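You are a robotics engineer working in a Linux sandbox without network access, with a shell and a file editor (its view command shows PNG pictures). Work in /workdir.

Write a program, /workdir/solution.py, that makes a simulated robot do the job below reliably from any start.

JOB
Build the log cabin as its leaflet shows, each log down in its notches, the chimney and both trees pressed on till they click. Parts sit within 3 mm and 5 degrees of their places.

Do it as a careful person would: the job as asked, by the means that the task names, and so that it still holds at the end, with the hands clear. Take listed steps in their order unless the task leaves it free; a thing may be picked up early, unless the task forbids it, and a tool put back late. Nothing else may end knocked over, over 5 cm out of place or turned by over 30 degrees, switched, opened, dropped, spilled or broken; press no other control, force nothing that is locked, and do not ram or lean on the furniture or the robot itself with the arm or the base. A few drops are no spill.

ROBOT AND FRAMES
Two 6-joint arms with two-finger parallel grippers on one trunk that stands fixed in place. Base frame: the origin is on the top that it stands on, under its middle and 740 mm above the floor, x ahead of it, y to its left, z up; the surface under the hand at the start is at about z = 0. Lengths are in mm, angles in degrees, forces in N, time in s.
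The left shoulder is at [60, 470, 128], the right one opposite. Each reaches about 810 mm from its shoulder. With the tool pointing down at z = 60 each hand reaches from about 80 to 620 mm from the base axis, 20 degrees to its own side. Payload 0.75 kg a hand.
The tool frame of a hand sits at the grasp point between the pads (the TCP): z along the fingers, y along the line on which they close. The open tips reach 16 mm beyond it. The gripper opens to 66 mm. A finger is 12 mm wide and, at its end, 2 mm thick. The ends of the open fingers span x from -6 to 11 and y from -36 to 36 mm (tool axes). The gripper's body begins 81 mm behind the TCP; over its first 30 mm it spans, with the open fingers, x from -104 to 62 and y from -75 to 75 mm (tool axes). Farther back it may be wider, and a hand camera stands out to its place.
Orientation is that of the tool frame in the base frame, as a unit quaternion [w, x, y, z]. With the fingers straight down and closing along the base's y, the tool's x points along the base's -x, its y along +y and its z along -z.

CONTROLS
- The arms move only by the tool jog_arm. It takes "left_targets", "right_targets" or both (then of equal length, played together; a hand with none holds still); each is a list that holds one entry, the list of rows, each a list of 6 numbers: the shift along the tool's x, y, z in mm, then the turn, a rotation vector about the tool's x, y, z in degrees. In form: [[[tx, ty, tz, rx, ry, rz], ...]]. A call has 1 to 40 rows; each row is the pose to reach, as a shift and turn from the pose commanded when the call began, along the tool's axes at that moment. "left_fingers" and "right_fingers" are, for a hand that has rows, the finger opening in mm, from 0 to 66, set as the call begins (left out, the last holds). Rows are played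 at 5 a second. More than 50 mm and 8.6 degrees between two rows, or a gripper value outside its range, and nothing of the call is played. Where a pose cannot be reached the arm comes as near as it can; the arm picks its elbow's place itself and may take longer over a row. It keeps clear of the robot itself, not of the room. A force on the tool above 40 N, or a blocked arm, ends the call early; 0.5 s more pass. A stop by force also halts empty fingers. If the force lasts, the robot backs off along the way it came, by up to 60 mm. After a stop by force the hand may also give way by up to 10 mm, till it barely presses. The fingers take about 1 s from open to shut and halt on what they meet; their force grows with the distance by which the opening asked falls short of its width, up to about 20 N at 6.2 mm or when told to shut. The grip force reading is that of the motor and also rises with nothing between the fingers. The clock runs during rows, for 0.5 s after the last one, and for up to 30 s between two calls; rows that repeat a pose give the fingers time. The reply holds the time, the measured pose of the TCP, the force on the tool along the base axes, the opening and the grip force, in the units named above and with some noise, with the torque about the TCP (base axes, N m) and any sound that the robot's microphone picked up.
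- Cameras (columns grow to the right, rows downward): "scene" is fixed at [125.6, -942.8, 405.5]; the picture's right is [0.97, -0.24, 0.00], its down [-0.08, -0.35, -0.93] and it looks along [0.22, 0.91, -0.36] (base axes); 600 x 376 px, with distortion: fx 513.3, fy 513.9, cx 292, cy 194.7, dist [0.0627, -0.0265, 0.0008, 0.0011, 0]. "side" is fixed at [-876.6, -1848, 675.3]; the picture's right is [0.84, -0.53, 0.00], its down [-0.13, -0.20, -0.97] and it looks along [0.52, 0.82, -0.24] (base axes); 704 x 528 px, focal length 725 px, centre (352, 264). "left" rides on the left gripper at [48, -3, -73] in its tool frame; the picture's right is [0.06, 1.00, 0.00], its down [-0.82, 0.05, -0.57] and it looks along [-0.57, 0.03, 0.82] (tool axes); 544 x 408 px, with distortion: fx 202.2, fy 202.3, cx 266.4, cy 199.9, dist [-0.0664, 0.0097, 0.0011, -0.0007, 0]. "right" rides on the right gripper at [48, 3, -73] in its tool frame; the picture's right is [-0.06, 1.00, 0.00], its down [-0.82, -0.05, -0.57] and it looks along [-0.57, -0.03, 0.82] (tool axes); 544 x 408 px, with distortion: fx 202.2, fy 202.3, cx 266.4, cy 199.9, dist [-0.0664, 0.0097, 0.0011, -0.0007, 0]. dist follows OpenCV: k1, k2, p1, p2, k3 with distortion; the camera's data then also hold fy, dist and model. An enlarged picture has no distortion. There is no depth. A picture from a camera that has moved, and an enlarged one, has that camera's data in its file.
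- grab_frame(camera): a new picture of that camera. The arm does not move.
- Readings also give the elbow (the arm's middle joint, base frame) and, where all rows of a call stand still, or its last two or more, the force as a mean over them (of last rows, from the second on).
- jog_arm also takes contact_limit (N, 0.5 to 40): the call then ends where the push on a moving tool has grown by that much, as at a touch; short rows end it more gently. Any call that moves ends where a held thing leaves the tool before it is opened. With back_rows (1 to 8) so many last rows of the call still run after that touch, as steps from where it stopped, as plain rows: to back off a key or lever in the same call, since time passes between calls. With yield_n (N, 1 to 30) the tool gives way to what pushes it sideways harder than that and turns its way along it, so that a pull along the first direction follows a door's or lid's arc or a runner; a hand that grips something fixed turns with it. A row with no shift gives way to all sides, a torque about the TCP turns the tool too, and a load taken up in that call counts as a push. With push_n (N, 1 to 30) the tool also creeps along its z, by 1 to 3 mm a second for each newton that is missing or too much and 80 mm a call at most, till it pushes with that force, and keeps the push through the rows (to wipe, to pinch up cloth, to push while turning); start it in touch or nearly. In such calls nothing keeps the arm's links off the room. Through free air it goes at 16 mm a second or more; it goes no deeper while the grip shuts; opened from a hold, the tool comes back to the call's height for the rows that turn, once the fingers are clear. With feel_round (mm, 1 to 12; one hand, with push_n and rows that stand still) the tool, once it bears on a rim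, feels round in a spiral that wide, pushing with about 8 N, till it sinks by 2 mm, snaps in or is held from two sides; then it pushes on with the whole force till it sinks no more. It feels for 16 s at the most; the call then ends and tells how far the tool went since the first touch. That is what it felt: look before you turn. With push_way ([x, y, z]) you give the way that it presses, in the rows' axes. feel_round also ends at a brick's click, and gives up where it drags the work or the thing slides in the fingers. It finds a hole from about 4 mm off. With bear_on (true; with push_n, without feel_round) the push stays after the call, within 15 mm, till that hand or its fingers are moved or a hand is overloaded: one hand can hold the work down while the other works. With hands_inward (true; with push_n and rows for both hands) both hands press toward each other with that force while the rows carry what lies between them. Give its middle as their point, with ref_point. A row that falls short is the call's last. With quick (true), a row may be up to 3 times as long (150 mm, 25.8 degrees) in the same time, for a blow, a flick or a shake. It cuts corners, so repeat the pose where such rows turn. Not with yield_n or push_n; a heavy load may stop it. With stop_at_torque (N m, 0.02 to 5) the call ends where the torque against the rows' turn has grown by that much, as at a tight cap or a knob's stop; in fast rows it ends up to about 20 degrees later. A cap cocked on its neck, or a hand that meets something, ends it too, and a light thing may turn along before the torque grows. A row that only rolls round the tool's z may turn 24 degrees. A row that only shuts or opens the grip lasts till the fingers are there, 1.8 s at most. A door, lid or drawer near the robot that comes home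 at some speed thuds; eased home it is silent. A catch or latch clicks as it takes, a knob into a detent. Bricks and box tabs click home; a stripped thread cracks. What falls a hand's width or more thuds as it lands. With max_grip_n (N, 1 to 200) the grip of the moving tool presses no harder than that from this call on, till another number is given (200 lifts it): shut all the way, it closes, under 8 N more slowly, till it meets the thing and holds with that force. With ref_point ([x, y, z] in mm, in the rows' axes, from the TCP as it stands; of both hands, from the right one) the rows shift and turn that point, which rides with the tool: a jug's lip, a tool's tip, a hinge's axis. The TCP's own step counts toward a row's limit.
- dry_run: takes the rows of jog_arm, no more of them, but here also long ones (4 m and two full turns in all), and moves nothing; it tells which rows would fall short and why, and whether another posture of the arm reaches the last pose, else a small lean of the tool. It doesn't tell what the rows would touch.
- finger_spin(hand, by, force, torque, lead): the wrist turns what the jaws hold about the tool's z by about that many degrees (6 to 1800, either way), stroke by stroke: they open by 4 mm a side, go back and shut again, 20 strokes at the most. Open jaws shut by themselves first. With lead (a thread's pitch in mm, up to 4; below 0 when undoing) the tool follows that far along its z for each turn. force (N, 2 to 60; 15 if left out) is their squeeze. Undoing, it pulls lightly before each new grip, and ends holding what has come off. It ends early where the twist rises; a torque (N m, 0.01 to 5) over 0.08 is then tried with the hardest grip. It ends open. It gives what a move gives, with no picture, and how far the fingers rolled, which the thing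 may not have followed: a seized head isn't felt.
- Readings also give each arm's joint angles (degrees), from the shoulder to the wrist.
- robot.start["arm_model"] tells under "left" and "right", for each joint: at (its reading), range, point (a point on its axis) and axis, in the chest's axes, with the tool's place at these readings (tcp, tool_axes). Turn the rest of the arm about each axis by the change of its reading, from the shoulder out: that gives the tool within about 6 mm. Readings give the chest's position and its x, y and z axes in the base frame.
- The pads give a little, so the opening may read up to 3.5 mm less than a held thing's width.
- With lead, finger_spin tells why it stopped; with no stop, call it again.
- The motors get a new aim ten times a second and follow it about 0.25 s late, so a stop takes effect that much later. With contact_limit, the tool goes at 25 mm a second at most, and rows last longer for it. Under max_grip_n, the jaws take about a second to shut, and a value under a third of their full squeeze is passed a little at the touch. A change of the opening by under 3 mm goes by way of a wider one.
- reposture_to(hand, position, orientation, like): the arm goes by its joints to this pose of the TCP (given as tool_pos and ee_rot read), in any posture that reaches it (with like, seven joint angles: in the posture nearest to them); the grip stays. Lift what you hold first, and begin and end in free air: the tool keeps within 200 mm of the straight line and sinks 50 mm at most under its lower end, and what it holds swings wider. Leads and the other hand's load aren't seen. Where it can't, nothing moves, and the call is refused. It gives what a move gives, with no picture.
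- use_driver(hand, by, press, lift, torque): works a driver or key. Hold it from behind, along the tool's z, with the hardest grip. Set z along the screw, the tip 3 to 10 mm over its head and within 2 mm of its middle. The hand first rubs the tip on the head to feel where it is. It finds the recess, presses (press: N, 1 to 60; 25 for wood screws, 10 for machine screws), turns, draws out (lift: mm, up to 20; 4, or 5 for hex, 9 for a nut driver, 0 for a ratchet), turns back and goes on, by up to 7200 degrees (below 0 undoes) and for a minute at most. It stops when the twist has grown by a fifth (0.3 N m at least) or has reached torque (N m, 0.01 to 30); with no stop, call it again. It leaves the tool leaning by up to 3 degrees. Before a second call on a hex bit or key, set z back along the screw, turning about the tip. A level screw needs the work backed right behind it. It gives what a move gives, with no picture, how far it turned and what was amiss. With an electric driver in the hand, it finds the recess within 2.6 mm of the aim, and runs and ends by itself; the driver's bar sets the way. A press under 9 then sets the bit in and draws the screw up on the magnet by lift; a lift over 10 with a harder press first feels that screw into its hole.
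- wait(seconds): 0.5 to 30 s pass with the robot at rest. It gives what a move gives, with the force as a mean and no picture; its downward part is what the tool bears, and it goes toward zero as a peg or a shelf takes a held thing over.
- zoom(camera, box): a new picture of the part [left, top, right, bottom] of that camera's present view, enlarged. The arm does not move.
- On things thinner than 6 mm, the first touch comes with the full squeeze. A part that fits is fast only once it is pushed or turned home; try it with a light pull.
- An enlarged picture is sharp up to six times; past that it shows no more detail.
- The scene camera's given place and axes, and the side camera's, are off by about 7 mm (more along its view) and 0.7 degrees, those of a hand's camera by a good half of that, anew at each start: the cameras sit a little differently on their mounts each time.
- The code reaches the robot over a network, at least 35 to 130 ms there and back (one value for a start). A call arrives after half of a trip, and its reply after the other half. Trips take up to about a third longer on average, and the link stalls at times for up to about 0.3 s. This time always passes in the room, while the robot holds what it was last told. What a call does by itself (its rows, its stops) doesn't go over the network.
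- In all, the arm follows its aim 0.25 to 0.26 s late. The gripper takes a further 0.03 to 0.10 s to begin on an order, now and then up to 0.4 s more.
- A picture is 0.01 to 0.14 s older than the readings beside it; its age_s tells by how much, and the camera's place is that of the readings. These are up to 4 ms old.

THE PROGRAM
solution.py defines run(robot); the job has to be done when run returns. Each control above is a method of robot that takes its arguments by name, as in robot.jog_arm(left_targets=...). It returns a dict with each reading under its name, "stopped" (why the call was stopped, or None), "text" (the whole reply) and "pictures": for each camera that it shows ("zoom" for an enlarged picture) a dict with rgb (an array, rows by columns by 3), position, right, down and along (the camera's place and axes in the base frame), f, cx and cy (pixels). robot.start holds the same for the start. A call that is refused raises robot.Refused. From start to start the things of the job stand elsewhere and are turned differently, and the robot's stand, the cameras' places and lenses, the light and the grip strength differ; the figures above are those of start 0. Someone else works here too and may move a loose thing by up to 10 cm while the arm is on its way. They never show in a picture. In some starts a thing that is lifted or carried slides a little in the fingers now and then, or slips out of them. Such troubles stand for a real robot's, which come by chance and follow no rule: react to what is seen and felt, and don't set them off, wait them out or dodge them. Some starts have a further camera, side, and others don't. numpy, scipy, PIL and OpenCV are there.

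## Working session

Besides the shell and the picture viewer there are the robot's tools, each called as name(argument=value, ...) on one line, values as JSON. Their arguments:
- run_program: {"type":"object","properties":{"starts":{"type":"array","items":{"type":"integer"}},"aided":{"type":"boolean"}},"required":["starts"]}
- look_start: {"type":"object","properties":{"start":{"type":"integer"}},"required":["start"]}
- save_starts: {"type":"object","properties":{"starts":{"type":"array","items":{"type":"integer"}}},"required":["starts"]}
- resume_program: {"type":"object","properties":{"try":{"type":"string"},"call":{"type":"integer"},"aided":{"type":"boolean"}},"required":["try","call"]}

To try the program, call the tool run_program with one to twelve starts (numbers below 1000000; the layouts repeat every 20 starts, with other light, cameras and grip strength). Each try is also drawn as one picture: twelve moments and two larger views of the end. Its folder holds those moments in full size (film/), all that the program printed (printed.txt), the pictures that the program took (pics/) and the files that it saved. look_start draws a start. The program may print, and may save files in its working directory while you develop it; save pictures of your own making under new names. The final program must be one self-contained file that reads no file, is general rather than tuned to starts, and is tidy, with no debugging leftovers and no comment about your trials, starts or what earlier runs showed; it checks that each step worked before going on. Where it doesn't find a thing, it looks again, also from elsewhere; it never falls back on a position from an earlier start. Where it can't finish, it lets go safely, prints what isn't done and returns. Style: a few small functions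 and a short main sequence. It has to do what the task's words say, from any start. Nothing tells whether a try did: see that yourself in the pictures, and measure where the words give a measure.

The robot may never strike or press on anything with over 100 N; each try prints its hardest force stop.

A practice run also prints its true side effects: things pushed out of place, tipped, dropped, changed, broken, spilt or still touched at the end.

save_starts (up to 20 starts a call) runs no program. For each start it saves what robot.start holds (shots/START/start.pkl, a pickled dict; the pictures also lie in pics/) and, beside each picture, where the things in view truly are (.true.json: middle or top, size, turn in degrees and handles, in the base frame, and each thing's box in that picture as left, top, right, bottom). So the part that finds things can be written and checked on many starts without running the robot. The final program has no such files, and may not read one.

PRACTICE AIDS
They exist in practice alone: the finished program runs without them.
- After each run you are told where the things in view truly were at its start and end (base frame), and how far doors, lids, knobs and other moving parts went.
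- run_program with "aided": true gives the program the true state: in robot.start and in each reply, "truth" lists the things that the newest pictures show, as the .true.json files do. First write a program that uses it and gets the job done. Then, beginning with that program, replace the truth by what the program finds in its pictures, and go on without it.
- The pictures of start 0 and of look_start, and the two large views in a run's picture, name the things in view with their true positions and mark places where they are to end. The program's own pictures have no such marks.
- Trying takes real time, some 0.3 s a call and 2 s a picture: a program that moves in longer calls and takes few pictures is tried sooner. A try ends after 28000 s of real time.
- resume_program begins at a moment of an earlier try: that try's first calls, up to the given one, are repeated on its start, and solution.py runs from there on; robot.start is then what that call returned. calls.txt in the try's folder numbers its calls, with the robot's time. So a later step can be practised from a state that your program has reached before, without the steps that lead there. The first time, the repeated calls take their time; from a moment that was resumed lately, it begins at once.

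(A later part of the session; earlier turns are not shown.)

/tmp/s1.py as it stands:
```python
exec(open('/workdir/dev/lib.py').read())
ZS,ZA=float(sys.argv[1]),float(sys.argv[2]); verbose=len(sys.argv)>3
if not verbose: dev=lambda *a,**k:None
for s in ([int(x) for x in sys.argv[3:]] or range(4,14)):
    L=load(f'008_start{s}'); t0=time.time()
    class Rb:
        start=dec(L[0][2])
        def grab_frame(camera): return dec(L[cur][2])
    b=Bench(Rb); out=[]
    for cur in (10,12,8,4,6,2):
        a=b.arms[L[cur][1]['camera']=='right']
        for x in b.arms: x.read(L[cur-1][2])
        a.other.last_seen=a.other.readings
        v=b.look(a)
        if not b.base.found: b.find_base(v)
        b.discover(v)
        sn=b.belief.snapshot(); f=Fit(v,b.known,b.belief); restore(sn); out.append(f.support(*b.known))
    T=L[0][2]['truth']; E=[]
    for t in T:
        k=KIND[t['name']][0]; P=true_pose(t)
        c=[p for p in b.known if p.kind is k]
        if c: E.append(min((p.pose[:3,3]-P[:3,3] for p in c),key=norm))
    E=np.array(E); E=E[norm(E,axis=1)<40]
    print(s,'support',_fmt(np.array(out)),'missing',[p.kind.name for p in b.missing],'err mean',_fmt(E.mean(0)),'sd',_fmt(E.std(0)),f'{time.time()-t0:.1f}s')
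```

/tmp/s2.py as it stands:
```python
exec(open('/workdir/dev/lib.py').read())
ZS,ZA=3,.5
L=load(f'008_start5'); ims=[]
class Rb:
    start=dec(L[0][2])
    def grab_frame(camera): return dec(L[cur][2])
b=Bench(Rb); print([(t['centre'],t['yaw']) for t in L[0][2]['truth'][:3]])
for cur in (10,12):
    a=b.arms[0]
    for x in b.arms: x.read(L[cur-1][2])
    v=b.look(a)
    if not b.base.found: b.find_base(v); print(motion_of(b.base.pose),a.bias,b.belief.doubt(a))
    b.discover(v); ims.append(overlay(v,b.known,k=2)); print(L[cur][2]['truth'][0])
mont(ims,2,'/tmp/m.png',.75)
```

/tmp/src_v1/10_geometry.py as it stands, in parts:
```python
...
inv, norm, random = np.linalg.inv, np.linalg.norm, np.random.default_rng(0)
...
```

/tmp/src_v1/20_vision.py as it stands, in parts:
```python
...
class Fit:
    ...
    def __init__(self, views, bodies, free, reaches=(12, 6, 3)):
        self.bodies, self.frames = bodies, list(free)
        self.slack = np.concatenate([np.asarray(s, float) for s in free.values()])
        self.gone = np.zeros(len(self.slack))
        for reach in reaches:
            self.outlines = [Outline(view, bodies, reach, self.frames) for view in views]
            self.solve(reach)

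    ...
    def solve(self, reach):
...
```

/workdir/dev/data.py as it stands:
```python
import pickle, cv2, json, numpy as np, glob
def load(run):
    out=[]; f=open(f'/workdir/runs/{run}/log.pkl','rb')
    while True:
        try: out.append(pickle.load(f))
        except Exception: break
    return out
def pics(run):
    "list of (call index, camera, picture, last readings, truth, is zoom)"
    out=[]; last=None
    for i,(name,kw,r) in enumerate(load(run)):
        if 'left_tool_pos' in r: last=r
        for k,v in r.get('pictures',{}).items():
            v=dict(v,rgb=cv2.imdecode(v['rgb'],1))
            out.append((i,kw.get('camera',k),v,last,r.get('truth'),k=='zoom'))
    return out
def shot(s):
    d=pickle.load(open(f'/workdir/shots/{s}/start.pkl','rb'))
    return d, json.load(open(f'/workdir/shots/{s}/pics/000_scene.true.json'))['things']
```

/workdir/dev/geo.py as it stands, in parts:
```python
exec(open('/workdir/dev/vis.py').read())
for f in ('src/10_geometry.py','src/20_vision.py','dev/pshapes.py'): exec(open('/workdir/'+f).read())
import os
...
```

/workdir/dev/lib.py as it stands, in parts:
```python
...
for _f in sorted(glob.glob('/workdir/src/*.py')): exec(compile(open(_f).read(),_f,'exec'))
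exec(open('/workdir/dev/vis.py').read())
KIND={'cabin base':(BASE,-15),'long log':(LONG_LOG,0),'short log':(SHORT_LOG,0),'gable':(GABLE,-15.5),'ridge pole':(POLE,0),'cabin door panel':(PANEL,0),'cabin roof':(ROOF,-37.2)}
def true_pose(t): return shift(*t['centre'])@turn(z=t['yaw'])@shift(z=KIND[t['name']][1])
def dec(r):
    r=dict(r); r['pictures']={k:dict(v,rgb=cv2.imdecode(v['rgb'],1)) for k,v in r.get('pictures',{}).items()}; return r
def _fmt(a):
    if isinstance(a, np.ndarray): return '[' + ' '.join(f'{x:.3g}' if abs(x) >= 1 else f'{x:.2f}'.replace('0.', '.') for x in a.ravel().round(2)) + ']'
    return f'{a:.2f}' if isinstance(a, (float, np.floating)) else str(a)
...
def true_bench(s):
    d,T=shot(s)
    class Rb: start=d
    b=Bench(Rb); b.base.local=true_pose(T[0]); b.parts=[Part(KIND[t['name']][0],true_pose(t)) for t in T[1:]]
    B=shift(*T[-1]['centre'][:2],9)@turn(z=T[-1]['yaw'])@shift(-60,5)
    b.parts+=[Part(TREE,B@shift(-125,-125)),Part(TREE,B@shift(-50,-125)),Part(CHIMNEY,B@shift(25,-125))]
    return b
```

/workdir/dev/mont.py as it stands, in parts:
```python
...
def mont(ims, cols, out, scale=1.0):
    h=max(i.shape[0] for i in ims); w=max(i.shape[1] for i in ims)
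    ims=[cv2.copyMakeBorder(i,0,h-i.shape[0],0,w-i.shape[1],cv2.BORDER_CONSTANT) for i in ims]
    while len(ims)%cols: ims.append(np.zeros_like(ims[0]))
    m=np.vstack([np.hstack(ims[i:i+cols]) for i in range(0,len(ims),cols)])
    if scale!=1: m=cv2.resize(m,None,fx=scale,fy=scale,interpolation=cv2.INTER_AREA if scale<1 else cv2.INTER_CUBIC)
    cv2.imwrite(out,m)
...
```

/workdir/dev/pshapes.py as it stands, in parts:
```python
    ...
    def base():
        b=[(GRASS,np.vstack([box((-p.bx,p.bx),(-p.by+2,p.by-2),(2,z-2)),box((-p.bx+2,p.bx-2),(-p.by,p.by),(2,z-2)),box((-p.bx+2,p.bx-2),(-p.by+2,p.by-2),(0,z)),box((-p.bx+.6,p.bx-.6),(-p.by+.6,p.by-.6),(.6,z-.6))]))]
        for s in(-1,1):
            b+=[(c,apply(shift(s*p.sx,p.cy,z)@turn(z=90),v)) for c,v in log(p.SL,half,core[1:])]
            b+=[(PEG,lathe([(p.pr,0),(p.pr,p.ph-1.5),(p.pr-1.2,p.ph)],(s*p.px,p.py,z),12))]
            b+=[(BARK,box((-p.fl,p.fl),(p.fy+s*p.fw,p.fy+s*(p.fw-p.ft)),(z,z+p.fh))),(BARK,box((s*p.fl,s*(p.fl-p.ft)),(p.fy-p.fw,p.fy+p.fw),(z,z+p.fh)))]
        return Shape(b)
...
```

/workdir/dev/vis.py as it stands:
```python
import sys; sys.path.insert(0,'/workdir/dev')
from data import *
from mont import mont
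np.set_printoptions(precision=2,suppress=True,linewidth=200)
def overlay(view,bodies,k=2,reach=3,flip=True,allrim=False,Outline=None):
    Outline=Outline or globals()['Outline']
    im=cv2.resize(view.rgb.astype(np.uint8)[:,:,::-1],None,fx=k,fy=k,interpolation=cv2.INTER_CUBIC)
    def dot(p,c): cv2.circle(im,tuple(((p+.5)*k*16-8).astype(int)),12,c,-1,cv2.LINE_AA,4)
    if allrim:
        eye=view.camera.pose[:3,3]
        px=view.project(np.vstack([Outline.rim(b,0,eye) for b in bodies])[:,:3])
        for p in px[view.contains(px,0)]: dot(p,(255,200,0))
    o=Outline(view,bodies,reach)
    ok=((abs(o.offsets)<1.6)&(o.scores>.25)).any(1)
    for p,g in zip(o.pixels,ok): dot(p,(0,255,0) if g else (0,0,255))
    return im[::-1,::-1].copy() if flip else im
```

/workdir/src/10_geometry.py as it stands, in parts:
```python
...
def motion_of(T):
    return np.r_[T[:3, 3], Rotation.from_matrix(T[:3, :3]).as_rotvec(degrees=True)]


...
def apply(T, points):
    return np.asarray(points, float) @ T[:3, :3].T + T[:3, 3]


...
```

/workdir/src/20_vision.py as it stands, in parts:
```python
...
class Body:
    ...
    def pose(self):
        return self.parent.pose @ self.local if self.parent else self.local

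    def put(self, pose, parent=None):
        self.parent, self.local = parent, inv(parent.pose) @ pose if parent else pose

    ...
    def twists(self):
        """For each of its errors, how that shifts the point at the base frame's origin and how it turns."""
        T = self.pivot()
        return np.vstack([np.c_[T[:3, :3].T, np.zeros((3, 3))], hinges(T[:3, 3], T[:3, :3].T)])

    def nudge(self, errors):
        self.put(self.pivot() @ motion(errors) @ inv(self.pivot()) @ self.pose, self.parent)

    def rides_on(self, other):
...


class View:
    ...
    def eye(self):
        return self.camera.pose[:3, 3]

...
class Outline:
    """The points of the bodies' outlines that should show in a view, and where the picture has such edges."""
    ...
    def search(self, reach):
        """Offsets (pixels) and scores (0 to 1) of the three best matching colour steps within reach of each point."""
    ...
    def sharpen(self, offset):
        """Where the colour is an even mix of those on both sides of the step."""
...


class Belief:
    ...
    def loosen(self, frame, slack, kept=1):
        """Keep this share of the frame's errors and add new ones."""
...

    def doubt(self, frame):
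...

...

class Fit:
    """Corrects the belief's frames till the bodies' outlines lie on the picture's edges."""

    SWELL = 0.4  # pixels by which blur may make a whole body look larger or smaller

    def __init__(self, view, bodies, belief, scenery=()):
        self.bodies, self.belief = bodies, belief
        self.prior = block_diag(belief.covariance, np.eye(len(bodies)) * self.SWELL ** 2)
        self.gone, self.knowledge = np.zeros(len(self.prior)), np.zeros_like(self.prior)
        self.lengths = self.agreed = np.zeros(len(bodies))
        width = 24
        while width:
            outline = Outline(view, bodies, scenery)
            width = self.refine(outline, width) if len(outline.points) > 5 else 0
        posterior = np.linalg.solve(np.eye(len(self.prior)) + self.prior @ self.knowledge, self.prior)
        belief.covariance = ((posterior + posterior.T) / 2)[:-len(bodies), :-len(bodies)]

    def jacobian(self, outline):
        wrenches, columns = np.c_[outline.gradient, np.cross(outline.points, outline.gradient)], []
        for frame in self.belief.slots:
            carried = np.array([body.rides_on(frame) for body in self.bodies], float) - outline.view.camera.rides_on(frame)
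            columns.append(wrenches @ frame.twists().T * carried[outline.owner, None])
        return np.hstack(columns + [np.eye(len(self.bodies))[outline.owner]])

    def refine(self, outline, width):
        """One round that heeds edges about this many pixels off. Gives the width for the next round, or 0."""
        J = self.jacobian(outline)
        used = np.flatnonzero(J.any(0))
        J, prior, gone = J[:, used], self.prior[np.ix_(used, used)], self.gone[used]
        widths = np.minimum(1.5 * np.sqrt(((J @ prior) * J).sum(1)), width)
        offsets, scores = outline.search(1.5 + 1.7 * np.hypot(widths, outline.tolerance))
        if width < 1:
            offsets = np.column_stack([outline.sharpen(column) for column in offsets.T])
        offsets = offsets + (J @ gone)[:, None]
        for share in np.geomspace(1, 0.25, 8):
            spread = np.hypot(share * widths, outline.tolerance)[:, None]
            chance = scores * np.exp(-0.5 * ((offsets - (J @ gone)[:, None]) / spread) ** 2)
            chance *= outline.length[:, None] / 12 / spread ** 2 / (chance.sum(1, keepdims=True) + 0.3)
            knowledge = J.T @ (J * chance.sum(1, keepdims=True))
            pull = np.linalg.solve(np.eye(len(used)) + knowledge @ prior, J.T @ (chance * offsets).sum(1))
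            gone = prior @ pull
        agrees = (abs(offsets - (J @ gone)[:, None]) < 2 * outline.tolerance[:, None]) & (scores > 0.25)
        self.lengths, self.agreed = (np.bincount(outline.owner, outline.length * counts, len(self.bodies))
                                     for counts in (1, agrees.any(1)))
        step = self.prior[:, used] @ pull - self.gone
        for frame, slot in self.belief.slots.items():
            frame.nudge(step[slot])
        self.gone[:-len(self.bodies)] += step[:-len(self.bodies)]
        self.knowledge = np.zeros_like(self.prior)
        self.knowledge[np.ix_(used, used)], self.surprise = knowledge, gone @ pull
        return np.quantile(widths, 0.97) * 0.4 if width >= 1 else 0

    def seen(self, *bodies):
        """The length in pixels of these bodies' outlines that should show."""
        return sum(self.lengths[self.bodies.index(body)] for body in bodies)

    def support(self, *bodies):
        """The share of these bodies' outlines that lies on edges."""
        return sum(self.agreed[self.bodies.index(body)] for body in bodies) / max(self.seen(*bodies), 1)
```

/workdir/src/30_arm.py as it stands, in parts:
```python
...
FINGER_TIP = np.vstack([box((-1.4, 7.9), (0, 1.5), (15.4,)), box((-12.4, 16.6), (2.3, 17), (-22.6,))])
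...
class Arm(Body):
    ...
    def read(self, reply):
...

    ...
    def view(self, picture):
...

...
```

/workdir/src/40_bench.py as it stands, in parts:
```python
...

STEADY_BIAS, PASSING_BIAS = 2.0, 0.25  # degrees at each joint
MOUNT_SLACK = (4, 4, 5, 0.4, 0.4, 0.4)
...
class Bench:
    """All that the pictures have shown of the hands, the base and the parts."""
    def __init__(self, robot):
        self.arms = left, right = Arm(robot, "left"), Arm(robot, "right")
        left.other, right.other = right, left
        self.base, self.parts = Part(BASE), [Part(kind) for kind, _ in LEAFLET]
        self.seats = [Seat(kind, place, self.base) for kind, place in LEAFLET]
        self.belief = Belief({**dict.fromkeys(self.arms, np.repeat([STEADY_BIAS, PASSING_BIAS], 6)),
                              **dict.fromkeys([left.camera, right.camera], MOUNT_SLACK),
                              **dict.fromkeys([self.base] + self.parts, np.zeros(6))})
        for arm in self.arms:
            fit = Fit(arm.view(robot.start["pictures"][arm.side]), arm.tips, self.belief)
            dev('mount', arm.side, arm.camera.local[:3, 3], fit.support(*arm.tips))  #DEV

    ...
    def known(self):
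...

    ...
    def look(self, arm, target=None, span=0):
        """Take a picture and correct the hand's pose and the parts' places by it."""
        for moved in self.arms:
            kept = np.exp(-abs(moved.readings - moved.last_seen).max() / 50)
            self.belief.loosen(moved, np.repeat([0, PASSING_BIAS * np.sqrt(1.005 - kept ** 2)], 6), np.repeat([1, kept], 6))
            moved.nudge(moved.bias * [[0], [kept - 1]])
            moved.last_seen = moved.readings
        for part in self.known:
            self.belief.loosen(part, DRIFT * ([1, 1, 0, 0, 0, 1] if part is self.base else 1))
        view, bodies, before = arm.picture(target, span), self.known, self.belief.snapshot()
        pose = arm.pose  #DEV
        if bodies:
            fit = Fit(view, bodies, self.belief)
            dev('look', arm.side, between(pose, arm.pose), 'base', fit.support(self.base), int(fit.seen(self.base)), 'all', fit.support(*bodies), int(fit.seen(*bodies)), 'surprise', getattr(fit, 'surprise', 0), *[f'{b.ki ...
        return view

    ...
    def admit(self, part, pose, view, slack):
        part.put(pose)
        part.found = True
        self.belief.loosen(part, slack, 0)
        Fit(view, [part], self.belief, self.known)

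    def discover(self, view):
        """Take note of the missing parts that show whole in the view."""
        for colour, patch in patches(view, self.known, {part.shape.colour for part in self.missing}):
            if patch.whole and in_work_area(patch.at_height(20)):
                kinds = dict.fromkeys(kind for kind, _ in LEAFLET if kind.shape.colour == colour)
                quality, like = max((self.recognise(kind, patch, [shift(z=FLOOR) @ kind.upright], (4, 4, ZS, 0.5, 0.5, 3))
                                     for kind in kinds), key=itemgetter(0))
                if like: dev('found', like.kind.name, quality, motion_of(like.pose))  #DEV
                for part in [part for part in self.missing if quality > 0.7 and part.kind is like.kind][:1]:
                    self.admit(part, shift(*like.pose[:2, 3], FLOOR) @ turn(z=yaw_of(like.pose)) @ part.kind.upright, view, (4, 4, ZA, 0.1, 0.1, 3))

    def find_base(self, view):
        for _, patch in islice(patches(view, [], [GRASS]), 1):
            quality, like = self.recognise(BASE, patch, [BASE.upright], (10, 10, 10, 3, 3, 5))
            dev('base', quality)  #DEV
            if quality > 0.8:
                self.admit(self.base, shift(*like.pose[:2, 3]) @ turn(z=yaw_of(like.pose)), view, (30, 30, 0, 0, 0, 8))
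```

```bash
cd /workdir && export OMP_NUM_THREADS=1 && python3 - <<'E'
s=open('dev/vis.py').read()
s=s.replace('''    o=Outline(view,bodies,reach)
    ok=((abs(o.offsets)<1.6)&(o.scores>.25)).any(1)''','''    o=Outline(view,bodies)
    if len(o.points): off,sc=o.search(1+2*o.tolerance); ok=((abs(off)<2*o.tolerance[:,None]+.3)&(sc>.25)).any(1)
    else: ok=[]''')
open('dev/vis.py','w').write(s)
E
sed -i 's/STEADY_BIAS, PASSING_BIAS = 2.0/STEADY_BIAS, PASSING_BIAS = 4.0/' src/40_bench.py
sed -i "s/,f'{time.time()-t0:.1f}s')/,*[_fmt(a.bias[0].round(1)) for a in b.arms])/; s/'missing',\[p.kind.name for p in b.missing\],//" /tmp/s1.py; python3 /tmp/s1.py 3 0.5
cat > /tmp/s3.py <<'E'
exec(open('/workdir/dev/lib.py').read())
out=[];dev=lambda *a:out.append(a); ims=[]
for s in range(20):
    b=true_bench(s); print(s,*[_fmt(x) for o in out[-2:] for x in o[2:]],end=' | ' if s%2==0 else '\n')
    for o,a in zip(out[-2:],b.arms):
        if o[3]<.93: ims.append(overlay(a.view(a.robot.start['pictures'][a.side]),a.tips,k=2,allrim=True)[100:560,150:950])
mont(ims,2,'/tmp/m.png',.9)
E
python3 /tmp/s3.py
```

```text
4 support [.99 .99 .97 .99 .99 .95] err mean [3.32 2.17 -.07] sd [3.83 1.74 .23] [2.7 .20 .10 -5.9 -2.5 -.40] [-.70 -.80 1 2.3 -.80 3.9]
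5 support [.96 .52 .42 .53 .52 .21] err mean [-10.3 -5.4 -.07] sd [18.8 13.8 .24] [-1 -.30 .80 .40 -1.1 -1.5] [.90 -4.5 2.8 .50 3.4 2.4]
6 support [.99 .95 .98 .58 .24 .02] err mean [8.64 -3.32 -.04] sd [6.33 6.1 .16] [.10 -.30 .40 -.10 -1.9 -.70] [1.7 -2.6 -.10 -6.7 4.1 -9.3]
7 support [.98 .98 .97 .96 .99 .98] err mean [.78 -6.86 -.05] sd [3.1 1.56 .25] [-.50 .90 -1 2.1 1.1 .60] [-1.3 -1.7 2.1 1 .70 .50]
8 support [.99 .99 .96 .95 .99 .97] err mean [.66 -2.35 -.06] sd [1.46 1.31 .19] [-.30 -.00 .40 1 -.20 -1.2] [.50 -.40 -.00 -2.1 -.40 1.7]
9 support [.99 .99 .97 .99 .99 .95] err mean [-5.22 -2.45 -.09] sd [1.3 1.32 .20] [.20 -.10 .50 .80 .50 -2.1] [-.90 -1.3 1.3 1.7 .00 -4.1]
10 support [.98 .98 .97 .96 .98 .95] err mean [1.33 -2.02 -.03] sd [1.7 .95 .18] [-1.4 -.10 .30 3.6 -.20 -1.6] [.00 -.30 .20 -1.6 -.70 -4.5]
11 support [.99 .99 .98 1 .98 .92] err mean [3.76 .52 -.03] sd [1.4 1.15 .18] [-.90 -.60 .60 2.1 -1.5 -1.3] [.20 .50 -.20 -1.4 -.70 -2]
12 support [.96 .95 .94 .99 .95 .99] err mean [3.85 -3.31 -.14] sd [1.07 1.39 .17] [-1 .20 -.40 2.5 -.20 1.2] [-.90 -.80 .90 1 -.10 -.10]
13 support [.99 .99 .98 1 .99 .97] err mean [-1.92 -.74 -.04] sd [4.15 1.4 .18] [-1.1 -.40 .80 2.6 .20 -2.7] [-.10 -.80 1.1 1.2 -2.4 -2.2]
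0 [55.3 -3.02 -77.7] 1.00 [53.1 1.32 -77.4] 1.00 | 1 [45.6 -1.54 -76.8] 1.00 [45.5 5.11 -72.5] 1.00
2 [51.3 -6.63 -76.6] 1.00 [47.3 .63 -72.7] 1.00 | 3 [52.7 -3.35 -76.3] 0.96 [50.5 .53 -75.2] 0.99
4 [50.3 -.23 -77.1] 0.97 [52.1 -2.5 -82.4] 1.00 | 5 [52.3 -6.08 -79.1] 0.99 [41.9 2.09 -69.4] 0.87
6 [49.6 -2.53 -76.5] 0.99 [40.7 2.28 -66.9] 0.93 | 7 [46.5 -4.64 -69.1] 0.97 [47.2 3.67 -74.7] 0.98
8 [48.6 2.21 -79.1] 1.00 [45.5 .35 -68] 1.00 | 9 [46 -2.41 -68.1] 1.00 [48.6 6.97 -69.1] 1.00
10 [47.6 -5.64 -70.8] 1.00 [47.9 7.59 -71.5] 1.00 | 11 [45.1 -2.62 -74.9] 1.00 [47.4 4.96 -75.2] 0.99
12 [47.5 -8.09 -66.8] 0.92 [48 4.02 -71.6] 0.99 | 13 [47.1 -3.34 -71.3] 0.88 [45.8 2.96 -73] 1.00
14 [44.2 -5.25 -68.2] 0.99 [44.4 5.83 -73.6] 1.00 | 15 [48.7 -5.13 -71.3] 1.00 [49.9 5.43 -73.7] 1.00
16 [48 -1.24 -68.1] 1.00 [39.1 6.47 -65.6] 1.00 | 17 [50 -.23 -79.2] 0.97 [44.6 4.23 -72.2] 1.00
18 [53.1 -6.2 -73.2] 1.00 [52 2.13 -80.5] 1.00 | 19 [49.1 -5.07 -73.8] 0.95 [46.2 -2.76 -69.3] 1.00
```

```bash
cd /workdir && export OMP_NUM_THREADS=1 && cp /tmp/m.png /tmp/m1.png; python3 /tmp/s2.py | grep -v found | cut -c1-200; python3 -c "
import cv2,numpy as np
a,b=cv2.imread('/tmp/m.png'),cv2.imread('/tmp/m1.png'); b=cv2.resize(b,(a.shape[1],b.shape[0]*a.shape[1]//b.shape[1])); cv2.imwrite('/tmp/m.png',np.vstack([a,b[:b.shape[0]//2]]))"
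```

```text
mount left [52.3 -6.08 -79.1] 0.99
mount right [41.9 2.09 -69.4] 0.87
[([360.0, 43.0, 15.0], -90.0), ([217.0, 286.0, 21.0], -92.0), ([270.0, 285.0, 21.0], -92.0)]
base 1.00
[350.41  28.07   0.    -0.    -0.   -97.86] [[ 0.08 -0.01  0.35 -0.2  -1.29  0.05]
 [ 0.   -0.    0.   -0.   -0.01  0.  ]] [2.61 2.34 2.83 0.65 1.45 3.63 0.25 0.25 0.25 0.25 0.25 0.25]
{'name': 'cabin base', 'centre': [360.0, 43.0, 15.0], 'size': [220.0, 200.0, 30.0], 'yaw': -90.0, 'tilt': 0, 'foot_top_z': [0.0, 30.0]}
look left [3.07 3.32 3.87 .00 .71 .60] base 0.30 321 all 0.13 1613 surprise 7.51 base:0.30 long log:0.09 long log:0.15 short log:0.06 long log:0.02
{'name': 'cabin base', 'centre': [360.0, 43.0, 15.0], 'size': [220.0, 200.0, 30.0], 'yaw': -90.0, 'tilt': 0, 'foot_top_z': [0.0, 30.0]}
```

View /tmp/m.png

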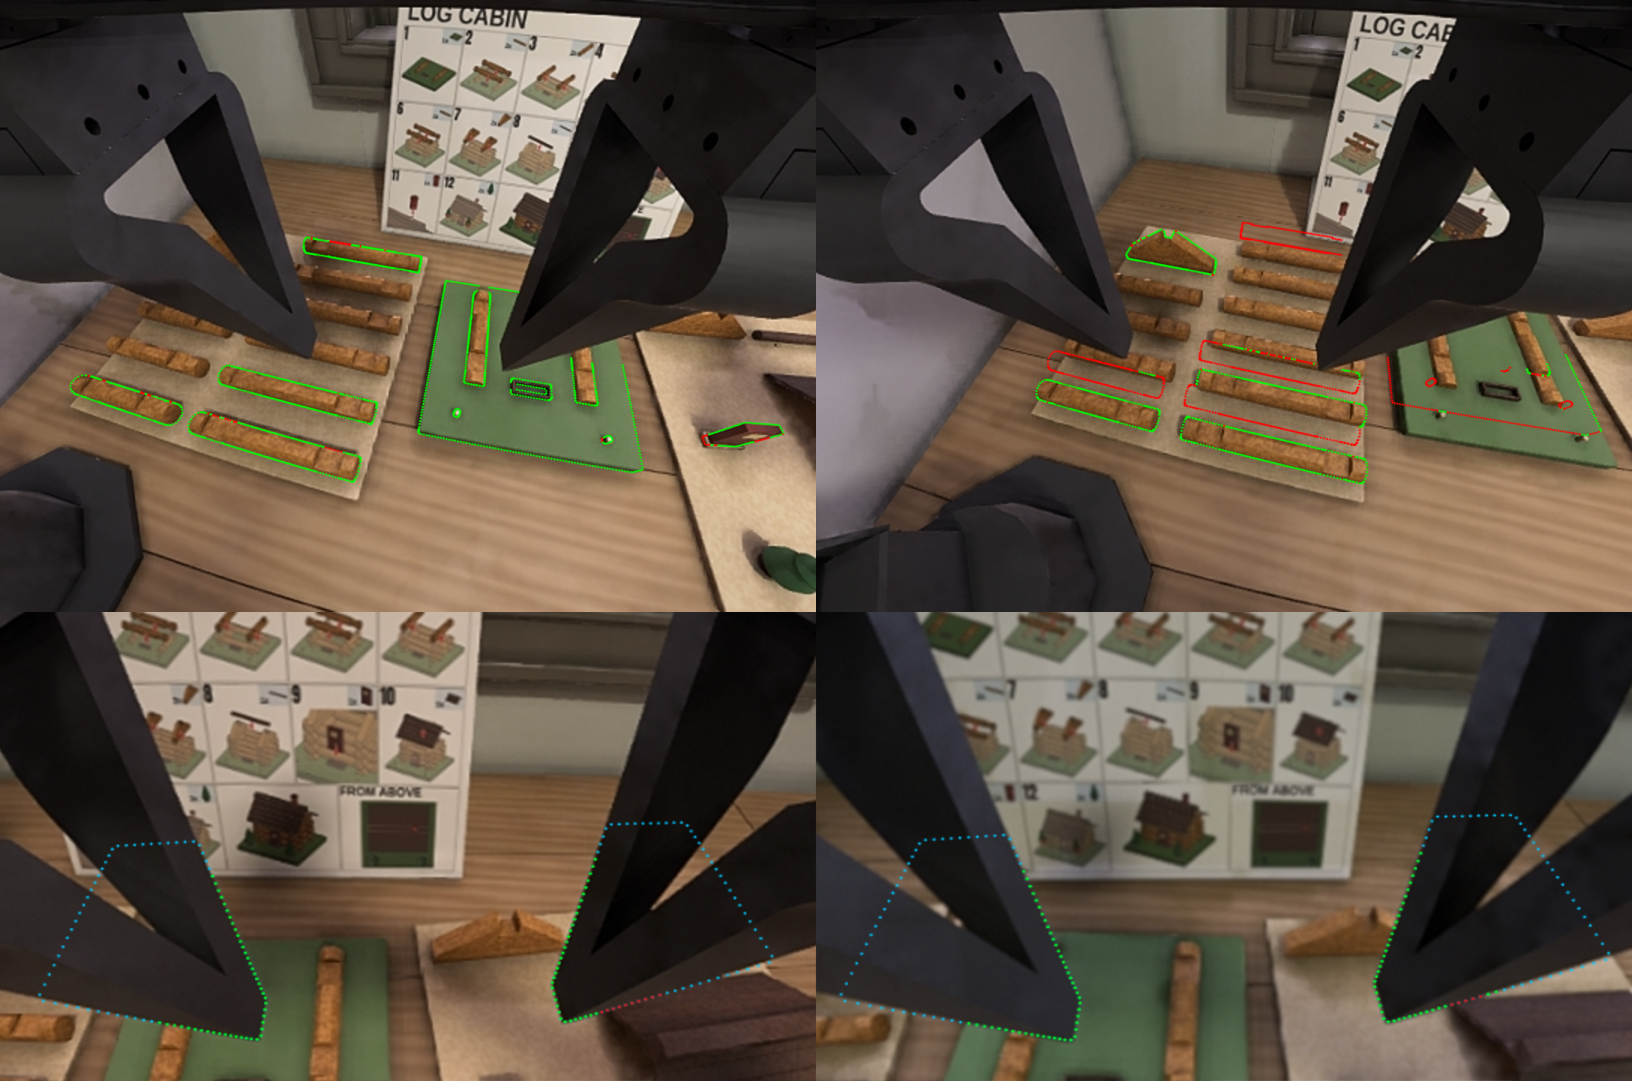

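```bash
cd /workdir && export OMP_NUM_THREADS=1 && python3 - <<'E'
s=open('src/20_vision.py').read()
a=s.index('class Fit:'); b=s.index('    def seen(self')
s=s[:a]+'''class Fit:
    """Corrects the belief's frames till the bodies' outlines lie on the picture's edges."""

    SWELL = 0.4  # pixels by which blur may make a whole body look larger or smaller

    def __init__(self, view, bodies, belief, scenery=()):
        self.bodies, self.belief = bodies, belief
        self.prior = block_diag(belief.covariance, np.eye(len(bodies)) * self.SWELL ** 2)
        self.gone, self.knowledge = np.zeros(len(self.prior)), np.zeros_like(self.prior)
        self.lengths = self.agreed = np.zeros(len(bodies))
        for reach in (45, 8, 0):
            outline = Outline(view, bodies, scenery)
            if len(outline.points) > 5:
                self.refine(outline, reach)
        posterior = np.linalg.solve(np.eye(len(self.prior)) + self.prior @ self.knowledge, self.prior)
        belief.covariance = ((posterior + posterior.T) / 2)[:-len(bodies), :-len(bodies)]

    def jacobian(self, outline):
        wrenches, columns = np.c_[outline.gradient, np.cross(outline.points, outline.gradient)], []
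        for frame in self.belief.slots:
            carried = np.array([body.rides_on(frame) for body in self.bodies], float) - outline.view.camera.rides_on(frame)
            columns.append(wrenches @ frame.twists().T * carried[outline.owner, None])
        return np.hstack(columns + [np.eye(len(self.bodies))[outline.owner]])

    def refine(self, outline, reach):
        """One round that heeds edges up to about this many pixels off."""
        J = self.jacobian(outline)
        used = np.flatnonzero(J.any(0))
        J, prior, gone = J[:, used], self.prior[np.ix_(used, used)], self.gone[used]
        reaches = np.minimum(3.5 * np.sqrt(((J @ prior) * J).sum(1)), reach)
        offsets, scores = outline.search(1.5 + np.hypot(reaches, 2 * outline.tolerance))
        if not reach:
            offsets = np.column_stack([outline.sharpen(column) for column in offsets.T])
        offsets = offsets + (J @ gone)[:, None]
        if not gone.any():
            gone = consensus(J, prior, offsets, scores * outline.length[:, None], outline.tolerance + reaches / 20)
        for share in np.geomspace(1, 0.2, 6):
            spread = np.hypot(share * np.minimum(reaches / 3, 5), outline.tolerance)[:, None]
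            chance = scores * np.exp(-0.5 * ((offsets - (J @ gone)[:, None]) / spread) ** 2)
            chance *= outline.length[:, None] / 12 / spread ** 2 / (chance.sum(1, keepdims=True) + 0.3)
            knowledge = J.T @ (J * chance.sum(1, keepdims=True))
            pull = np.linalg.solve(np.eye(len(used)) + knowledge @ prior, J.T @ (chance * offsets).sum(1))
            gone = prior @ pull
        agrees = (abs(offsets - (J @ gone)[:, None]) < 2 * outline.tolerance[:, None]) & (scores > 0.25)
        self.lengths, self.agreed = (np.bincount(outline.owner, outline.length * counts, len(self.bodies))
                                     for counts in (1, agrees.any(1)))
        step = self.prior[:, used] @ pull - self.gone
        for frame, slot in self.belief.slots.items():
            frame.nudge(step[slot])
        self.gone[:-len(self.bodies)] += step[:-len(self.bodies)]
        self.knowledge = np.zeros_like(self.prior)
        self.knowledge[np.ix_(used, used)] = knowledge
        self.surprise = gone @ pull  #DEV

'''+s[b:]+'''

def consensus(J, prior, offsets, scores, tolerance):
    """Of the errors that would explain a few edges picked at random, those that explain the most of the rest."""
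    links = J @ prior
    odds = (scores * np.sqrt((links * J).sum(1))[:, None]).ravel() + 1e-9
    point, edge = np.divmod(random.choice(len(odds), (600, 5), p=odds / odds.sum()), scores.shape[1])
    overlap = links[point] @ J[point].transpose(0, 2, 1) + np.eye(5) * tolerance[point, None] ** 2
    pulls = np.linalg.solve(overlap, offsets[point, edge, None])
    pulls[0] = 0
    guesses, some = (links[point] * pulls).sum(1), slice(None, None, 1 + len(J) // 400)
    misses = (offsets[some] - (guesses @ J[some].T)[..., None]) / tolerance[some, None]
    votes = (scores[some] / (1 + misses ** 2 / 2) ** 2).max(2).mean(1) * len(J) / 12
    return guesses[np.argmax(votes - 0.5 * (pulls[..., 0] * offsets[point, edge]).sum(1))]
'''
open('src/20_vision.py','w').write(s)
E
sed -i 's/STEADY_BIAS, PASSING_BIAS = 4.0, 0.25 /STEADY_BIAS, PASSING_BIAS = (1.2, 1.2, 1.5, 3, 2.5, 3), np.full(6, 0.25) /; s/np.repeat(\[STEADY_BIAS, PASSING_BIAS\], 6)/np.r_[STEADY_BIAS, PASSING_BIAS]/; s/np.repeat(\[0, PASSING_BIAS \* np.sqrt(1.005 - kept \*\* 2)\], 6)/np.kron([0, np.sqrt(1.005 - kept ** 2)], PASSING_BIAS)/' src/40_bench.py; python3 /tmp/s1.py 3 0.5
```

```text
4 support [.99 .99 .97 .99 .99 .95] err mean [9.53 9.86 -.08] sd [1.29 1.48 .21] [1.1 .10 .30 -6 -2.6 -1] [-.90 1.3 -1.8 1.6 -.60 2.7]
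5 support [.96 .52 .42 .88 .09 .02] err mean [-4.39 -4.83 -.05] sd [19.3 13.8 .19] [-1 -.00 .40 .40 -.80 -1.2] [2.7 -.50 .40 .40 2.3 10]
6 support [.99 .95 .98 .99 .96 .97] err mean [7.56 -1.68 -.07] sd [.61 2.03 .20] [-.00 -.30 .30 -.10 -1.8 -.70] [.10 .80 -1.4 -3.1 1.4 -1.4]
7 support [.98 .98 .97 .99 .99 .98] err mean [-1.74 -8.07 -.03] sd [3.78 1.69 .26] [-.20 .60 -.60 2.2 1 .70] [-1.1 -2 2.4 1.1 .90 .90]
8 support [.99 .99 .96 .96 .99 .96] err mean [.16 -1.6 -.05] sd [1.57 1.26 .17] [-.30 -.10 .50 1.1 -.20 -1.2] [.50 -.20 -.20 -2 -.30 1.6]
9 support [.99 .99 .97 .99 .99 .96] err mean [-5.52 -2.01 -.12] sd [1.46 1.25 .25] [.10 -.20 .60 .90 .50 -2.1] [-.70 -1.1 1 1.6 .40 -3.8]
10 support [.98 .98 .97 .96 .98 .94] err mean [-2.5 -5.91 -.03] sd [1.07 .89 .19] [-.60 -.10 .30 3.6 -.20 -1.3] [.30 -1.4 1.7 -1.3 -.70 -3.7]
11 support [.99 .99 .98 1 .98 .92] err mean [.78 -2.57 -.04] sd [.59 .95 .19] [-.30 -.50 .50 2.2 -1.4 -1.1] [.40 -.40 .90 -1.2 -.80 -1.4]
12 support [.96 .95 .94 .99 .95 .99] err mean [.85 -7.77 -.14] sd [2.86 1.65 .19] [-.30 .30 -.40 2.6 -.30 1.4] [-.70 -1.9 2.3 1.2 -.10 .60]
13 support [.99 .99 .98 1 .99 .97] err mean [-4.06 -2.6 -.04] sd [2.94 1.15 .19] [-.60 -.40 .80 2.6 .20 -2.5] [.00 -1.2 1.6 1.4 -2.2 -1.8]
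```

```bash
cd /workdir && export OMP_NUM_THREADS=1 && cat > /tmp/s2.py <<'E'
exec(open('/workdir/dev/lib.py').read())
ZS,ZA=3,.5
L=load(f'008_start5'); ims=[]
class Rb:
    start=dec(L[0][2])
    def grab_frame(camera): return dec(L[cur][2])
b=Bench(Rb)
_c=consensus
def consensus(J,prior,offsets,scores,tol):
    g=_c(J,prior,offsets,scores,tol)
    if len(J)>400: print('sigma',np.quantile(np.sqrt(((J@prior)*J).sum(1)),[.1,.5,.9]),'pred',np.quantile(abs(J@g),[.1,.5,.9]))
    return g
for cur in (10,12):
    a=b.arms[0]
    for x in b.arms: x.read(L[cur-1][2])
    print(a.readings)
    v=b.look(a)
    if not b.base.found: b.find_base(v); print(motion_of(b.base.pose),a.bias,b.belief.doubt(a))
    b.discover(v); print(b.belief.doubt(a),b.belief.doubt(b.base))
E
python3 /tmp/s2.py | grep -v found
```

```text
mount left [52.2 -6.08 -79.2] 0.98
mount right [41.9 2.09 -69.4] 0.87
[60.    0.15 85.57  0.06 94.72 59.62]
sigma [5.78 6.87 8.45] pred [0.16 0.76 1.14]
sigma [5.68 6.96 8.57] pred [4.14 5.86 7.73]
sigma [5.8  6.62 8.47] pred [0.07 0.55 1.18]
sigma [5.67 6.89 8.43] pred [3.51 4.97 6.04]
base 1.00
sigma [21.34 24.4  28.39] pred [0.02 0.17 0.47]
[350.7   28.64   0.    -0.    -0.   -97.86] [[ 0.02  0.09  0.13 -0.2  -1.05  0.01]
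 [ 0.    0.    0.   -0.   -0.01  0.  ]] [1.13 0.89 1.08 0.64 1.22 2.73 0.25 0.25 0.25 0.25 0.25 0.25]
[0.57 0.58 0.79 0.54 0.65 0.78 0.25 0.25 0.25 0.25 0.25 0.25] [2.26 1.87 0.   0.   0.   0.47]
[ 44.21 -30.61 114.5   -0.13  95.81  44.15]
sigma [1.91 2.18 2.71] pred [1.81 4.83 5.29]
look left [2.9 2.84 3.34 -.11 .80 .58] base 0.32 313 all 0.13 1634 surprise 8.26 base:0.32 long log:0.09 long log:0.16 short log:0.06 long log:0.01
[0.47 0.49 0.59 0.43 0.53 0.6  0.24 0.24 0.23 0.24 0.24 0.24] [2.   1.51 0.   0.   0.   0.4 ]
```

```bash
cd /workdir && export OMP_NUM_THREADS=1 && python3 - <<'E'
s=open('src/20_vision.py').read()
s=s.replace("def __init__(self, view, bodies, belief, scenery=()):\n        self.bodies, self.belief","def __init__(self, view, bodies, belief, scenery=(), reaches=(45, 8, 0)):\n        self.bodies, self.belief").replace("for reach in (45, 8, 0):","for reach in reaches:")
open('src/20_vision.py','w').write(s)
s=open('src/40_bench.py').read()
s=s.replace("Fit(view, [part], self.belief, self.known)","Fit(view, [part], self.belief, self.known, (12, 6, 0))").replace("(4, 4, ZA, 0.1, 0.1, 3)","(150, 150, ZA, 0.1, 0.1, 45)").replace("(30, 30, 0, 0, 0, 8)","(150, 150, 0, 0, 0, 45)")
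open('src/40_bench.py','w').write(s)
E
python3 /tmp/s1.py 3 0.5;python3 /tmp/s1.py 6 6 | cut -c1-100
```

```text
4 support [.99 .99 .97 .99 1 .96] err mean [8.45 4.29 -.07] sd [2.73 1.83 .22] [1.9 .40 -.10 -6 -2.7 -1] [-1 .10 -.20 1.9 -.60 3.4]
5 support [.96 .99 .95 .98 .93 .96] err mean [5 -1.79 -.08] sd [2.04 2.56 .21] [.30 .10 .10 -.10 -1.3 7.7] [-.60 -.00 -.40 -.70 1.9 -.90]
6 support [.99 .95 .98 .99 .96 .96] err mean [7.46 -3.51 -.07] sd [1.47 2.15 .20] [.30 -.20 .10 -.20 -1.9 -.80] [.10 .40 -.90 -2.9 1.4 -1.1]
7 support [.98 .98 .96 .95 .99 .98] err mean [-1.86 -.01 -.01] sd [.41 1.28 .23] [-1.1 -.30 .40 2.2 1.1 .70] [-.70 -.50 .60 1 1.1 .40]
8 support [.99 .99 .96 .96 .99 .97] err mean [2.03 1.17 -.04] sd [1.43 1.3 .17] [-.70 -.20 .60 .90 -.20 -1.5] [.60 .30 -.80 -2 -.40 1.6]
9 support [.99 .98 .97 .99 .98 .96] err mean [-.44 3.46 -.10] sd [1.22 1.42 .24] [-.70 -.20 .50 .40 .50 -2.9] [-.60 .10 -.50 1.6 .50 -3.8]
10 support [.98 .98 .97 .96 .98 .95] err mean [1.88 -2.33 -.03] sd [.56 .94 .19] [-1.2 .00 .20 3.4 -.10 -1.8] [.10 -.50 .60 -1.5 -.70 -4]
11 support [.99 .99 .98 1 .99 .92] err mean [5.05 -1.83 -.04] sd [.74 1.21 .19] [-.60 -.20 .10 1.9 -1.4 -1.4] [.00 .10 .20 -1.3 -.70 -1.8]
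12 support [.97 .96 .94 .99 .96 .99] err mean [.88 .13 -.13] sd [.97 1.3 .18] [-1.2 -.50 .40 2.6 -.10 1.4] [-.50 -.30 .20 1 .00 -.10]
13 support [.99 .99 .98 1 .99 .97] err mean [3.72 1.74 -.03] sd [3.38 1.36 .18] [-1.5 -.00 .30 2.1 .20 -3.3] [-.30 .10 -.00 1.1 -2.2 -2.2]
4 support [.99 .99 .97 .99 1 .96] err mean [8.1 4.37 -.62] sd [2.52 1.99 1.32] [1.7 .40 .10 -5.9 -2.
5 support [.96 .99 .96 .98 .94 .96] err mean [4.8 -2.27 -.30] sd [2.26 2.68 1.46] [.30 .10 .10 -.00 
6 support [.99 .94 .98 .99 .96 .96] err mean [6.33 -3.83 -.60] sd [1.32 2.08 1.27] [.30 -.20 .30 -.1
7 support [.98 .98 .97 .96 .99 .98] err mean [-2.02 -.38 .08] sd [.55 1.36 1.24] [-1 -.20 .30 2.2 1.
8 support [.98 .99 .96 .96 .99 .97] err mean [2.03 .64 -.39] sd [1.43 1.27 .98] [-.70 -.20 .70 .90 -
9 support [.99 .99 .97 .99 .99 .96] err mean [-.91 2.54 -.62] sd [1.2 1.4 1.45] [-.60 -.20 .70 .40 .
10 support [.98 .99 .97 .96 .98 .95] err mean [2.21 -2.52 -.47] sd [.68 .99 .90] [-1.3 -.00 .30 3.4 
11 support [.99 .99 .99 1 .99 .93] err mean [5.35 -1.71 -.28] sd [.69 1.44 1.49] [-.70 -.30 .30 1.9 
12 support [.96 .95 .94 .99 .96 .99] err mean [1.08 -.55 -1.16] sd [.92 1.24 1] [-1.2 -.50 .60 2.7 -
13 support [.99 .99 .98 1 .99 .97] err mean [3.81 1.43 -.67] sd [3.24 1.26 .93] [-1.5 -.10 .40 2.1 .
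```

```bash
cd /workdir && export OMP_NUM_THREADS=1 && sed -i 's/(1.2, 1.2, 1.5, 3, 2.5, 3)/(1.2, 0.8, 0.8, 3, 2.5, 4)/' src/40_bench.py && cat > /tmp/s4.py <<'E'
exec(open('/workdir/dev/lib.py').read())
ZS,ZA=6,.5
if len(sys.argv)>1: Fit.SWELL=float(sys.argv[1])
L=load(f'009_start0'); ims=[]
class Rb:
    start=dec(L[0][2])
    def grab_frame(camera): return {'pictures':{camera:list(dec(L[cur][2])['pictures'].values())[0]}}
b=Bench(Rb); _dev=dev; msg=[]; dev=lambda *a,**k: msg.append(a)
for cur,(name,kw,r) in enumerate(L[:104]):
    if name=='jog_arm':
        for x in b.arms: x.read(r)
        a=b.arms[0]
        if kw.get('left_fingers')==0:
            p=a.load=min(b.known[1:],key=lambda p:norm(p.pose[:3,3]-a.pose[:3,3])); p.put(p.pose,a); b.belief.loosen(p,(2,3,2,3,1.5,1),0)
        elif a.load and kw.get('left_fingers'):
            p=a.load; p.put(p.pose,b.base); a.load=None; b.belief.loosen(p,(2,2,2,2,2,2),0)
    elif cur:
        a=b.arms[kw['camera']=='right']; msg.clear(); t0=time.time(); v=b.look(a); t0=time.time()-t0
        if not b.base.found: b.find_base(v)
        if cur<14: b.discover(v); continue
        l=b.arms[0]; ex=['tip',apply(l.tips[0].pose,FINGER_TIP)[:,2].min()]
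        if l.load:
            B=true_pose(L[0][2]['truth'][0]); e=apply(inv(b.base.pose),l.load.pose[:3,3])
            ex=['err',min((e-apply(inv(B),t['centre']) for t in r['truth']),key=norm)]
        _dev(cur,*msg[0][1:],*ex,t0)
E
python3 /tmp/s4.py | cut -c1-190
```

```text
mount left [55.3 -3.04 -77.7] 1.00
mount right [53.1 1.32 -77.3] 1.00
16 left [2.77 -.29 .29 .10 .57 -.14] base 0.93 585 all 0.93 4044 surprise 16.88 roof:0.31 tip 90.46 0.26
18 left [1.54 -.29 .02 -.01 .12 -.11] base 0.87 294 all 0.88 2364 surprise 15.26 roof:0.09 tree:0.55 tip 28.17 0.22
23 left [.44 .20 .14 .01 .03 -.16] base 0.87 310 all 0.82 1984 surprise 9.82 door:0.52 roof:0.13 tip 9.22 0.21
26 left [-.18 -.08 -.14 .03 -.02 -.06] base 0.88 164 all 0.90 2140 surprise 8.43 roof:0.20 tree:0.60 err [.19 -2.13 -.23] 0.21
28 left [-1.77 -1.1 2.49 .11 -.08 .01] base 0.97 1268 all 0.95 2052 surprise 9.59 err [2.88 -.30 -.78] 0.15
29 right [3.44 .28 .97 -.05 .21 -.50] base 0.93 2406 all 0.94 3414 surprise 15.96 err [-.04 -.47 .64] 0.15
33 left [.16 .35 .03 .06 -.01 -.13] base 0.94 1093 all 0.92 1892 surprise 2.68 err [-.20 .47 .58] 0.15
34 right [-.04 -.21 -.03 .02 -.01 -.02] base 0.94 2007 all 0.95 2867 surprise 5.92 err [-.08 .18 .13] 0.14
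38 left [-.02 .27 .05 -.02 .00 -.01] base 0.99 1099 all 0.91 1909 surprise 1.21 door:0.54 roof:0.48 err [-.23 .26 .70] 0.14
39 right [-.20 .03 -.11 -.02 -.02 -.00] base 0.93 1905 all 0.94 2671 surprise 5.19 err [-.08 -.06 .26] 0.13
43 left [.02 .17 -.29 -.01 -.02 .01] base 0.96 1084 all 0.89 1902 surprise 1.19 door:0.50 roof:0.59 err [.79 .71 .29] 0.14
44 right [-.13 -.06 .02 .02 -.01 -.02] base 0.93 1897 all 0.93 2663 surprise 3.28 err [-.16 .47 .09] 0.14
48 left [-.04 .00 -.18 .01 -.02 .02] base 0.96 1085 all 0.90 1888 surprise 1.36 door:0.58 roof:0.50 err [-.02 -.10 .46] 0.15
49 right [.22 .08 .08 -.01 .03 -.01] base 0.93 1914 all 0.94 2693 surprise 3.39 err [.00 -.23 .34] 0.13
51 left [.02 .04 -.01 -.01 .01 .04] base 0.99 1073 all 0.90 1865 surprise 1.93 door:0.54 roof:0.44 err [.32 -.31 .72] 0.14
52 right [-.08 .02 -.04 -.01 -.01 .02] base 0.91 1825 all 0.93 2510 surprise 3.29 err [.29 -.34 .74] 0.13
55 left [.13 -.18 .43 .08 .01 -.03] base 0.88 1302 all 0.61 2251 surprise 2.82 long log:0.03 door:0.53 roof:0.55 tip 69.24 0.16
56 right [-.19 -.20 .07 .04 -.02 -.01] base 0.90 1859 all 0.86 2976 surprise 25.23 tip 69.27 0.13
58 left [1.42 .46 .15 -.08 .13 .04] base 0.92 851 all 0.88 4343 surprise 17.53 long log:0.08 door:0.47 roof:0.37 tip 77.97 0.26
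60 left [1.42 -.15 -.18 .01 .11 -.14] base 0.89 580 all 0.87 2838 surprise 16.93 door:0.41 roof:0.28 tip 25.85 0.40
65 left [.49 -.15 .13 .02 .06 .01] base 0.85 591 all 0.85 2471 surprise 11.61 tip 9.58 0.35
68 left [-.58 -.37 -.28 .08 -.09 -.03] base 0.95 316 all 0.90 2550 surprise 15.09 door:0.48 roof:0.36 err [.46 -1.36 -.51] 0.23
70 left [-1.19 -1.33 1.28 .01 .08 .04] base 0.93 812 all 0.64 2171 surprise 6.80 long log:0.00 roof:0.56 err [2.55 -.14 -.19] 0.24
71 right [.23 .27 .07 -.03 .05 .05] base 0.79 1704 all 0.83 3099 surprise 9.99 err [1.48 -.34 .09] 0.20
75 left [-.23 .08 -.17 -.04 -.02 .03] base 0.90 749 all 0.70 1960 surprise 3.66 long log:0.01 roof:0.54 err [2.01 .66 .71] 0.14
76 right [-.11 -.10 -.08 -.01 -.01 .02] base 0.75 1655 all 0.80 2880 surprise 9.05 err [1.42 -.57 .70] 0.22
79 left [-.06 -.07 .08 .04 .01 .07] base 0.84 740 all 0.69 1906 surprise 6.87 long log:0.00 roof:0.56 err [.69 .02 .29] 0.17
80 right [.03 -.03 .01 -.00 .00 .01] base 0.73 1652 all 0.80 2805 surprise 6.21 err [.64 -.10 .25] 0.17
82 left [.03 .03 -.02 .03 -.01 -.03] base 0.87 744 all 0.68 1766 surprise 3.90 long log:0.00 roof:0.55 err [1.06 .64 .50] 0.13
83 right [-.03 -.01 -.01 -.01 -.00 .02] base 0.74 1661 all 0.80 2806 surprise 7.96 err [1.06 .43 .43] 0.19
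87 left [.11 -.11 .16 .06 .02 .03] base 0.88 737 all 0.70 1894 surprise 4.23 long log:0.00 roof:0.56 err [.97 .38 -.07] 0.13
88 right [.06 .06 .02 -.01 .01 .01] base 0.72 1638 all 0.79 2770 surprise 6.60 err [1 .24 -.17] 0.30
90 left [.15 .41 .00 -.00 -.01 -.05] base 0.69 726 all 0.63 1839 surprise 11.01 long log:0.00 roof:0.49 err [.79 .30 .59] 0.21
91 right [.10 -.20 .10 .04 .02 .01] base 0.70 1580 all 0.77 2629 surprise 7.04 err [.52 .18 .56] 0.22
94 left [.10 -.21 .23 .03 .06 -.02] base 0.90 1077 all 0.68 2527 surprise 3.01 long log:0.00 door:0.35 tip 62.52 0.21
95 right [.03 -.05 -.02 -.00 .01 .02] base 0.73 1666 all 0.82 3167 surprise 12.62 tip 62.49 0.21
97 left [.16 1.3 -.71 -.21 -.01 .05] base 0.87 384 all 0.88 3397 surprise 14.34 long log:0.15 tip 69.84 0.36
99 left [.30 .25 -.09 -.00 .05 .03] base 0.84 264 all 0.91 3089 surprise 15.75 tip 69.59 0.33
```

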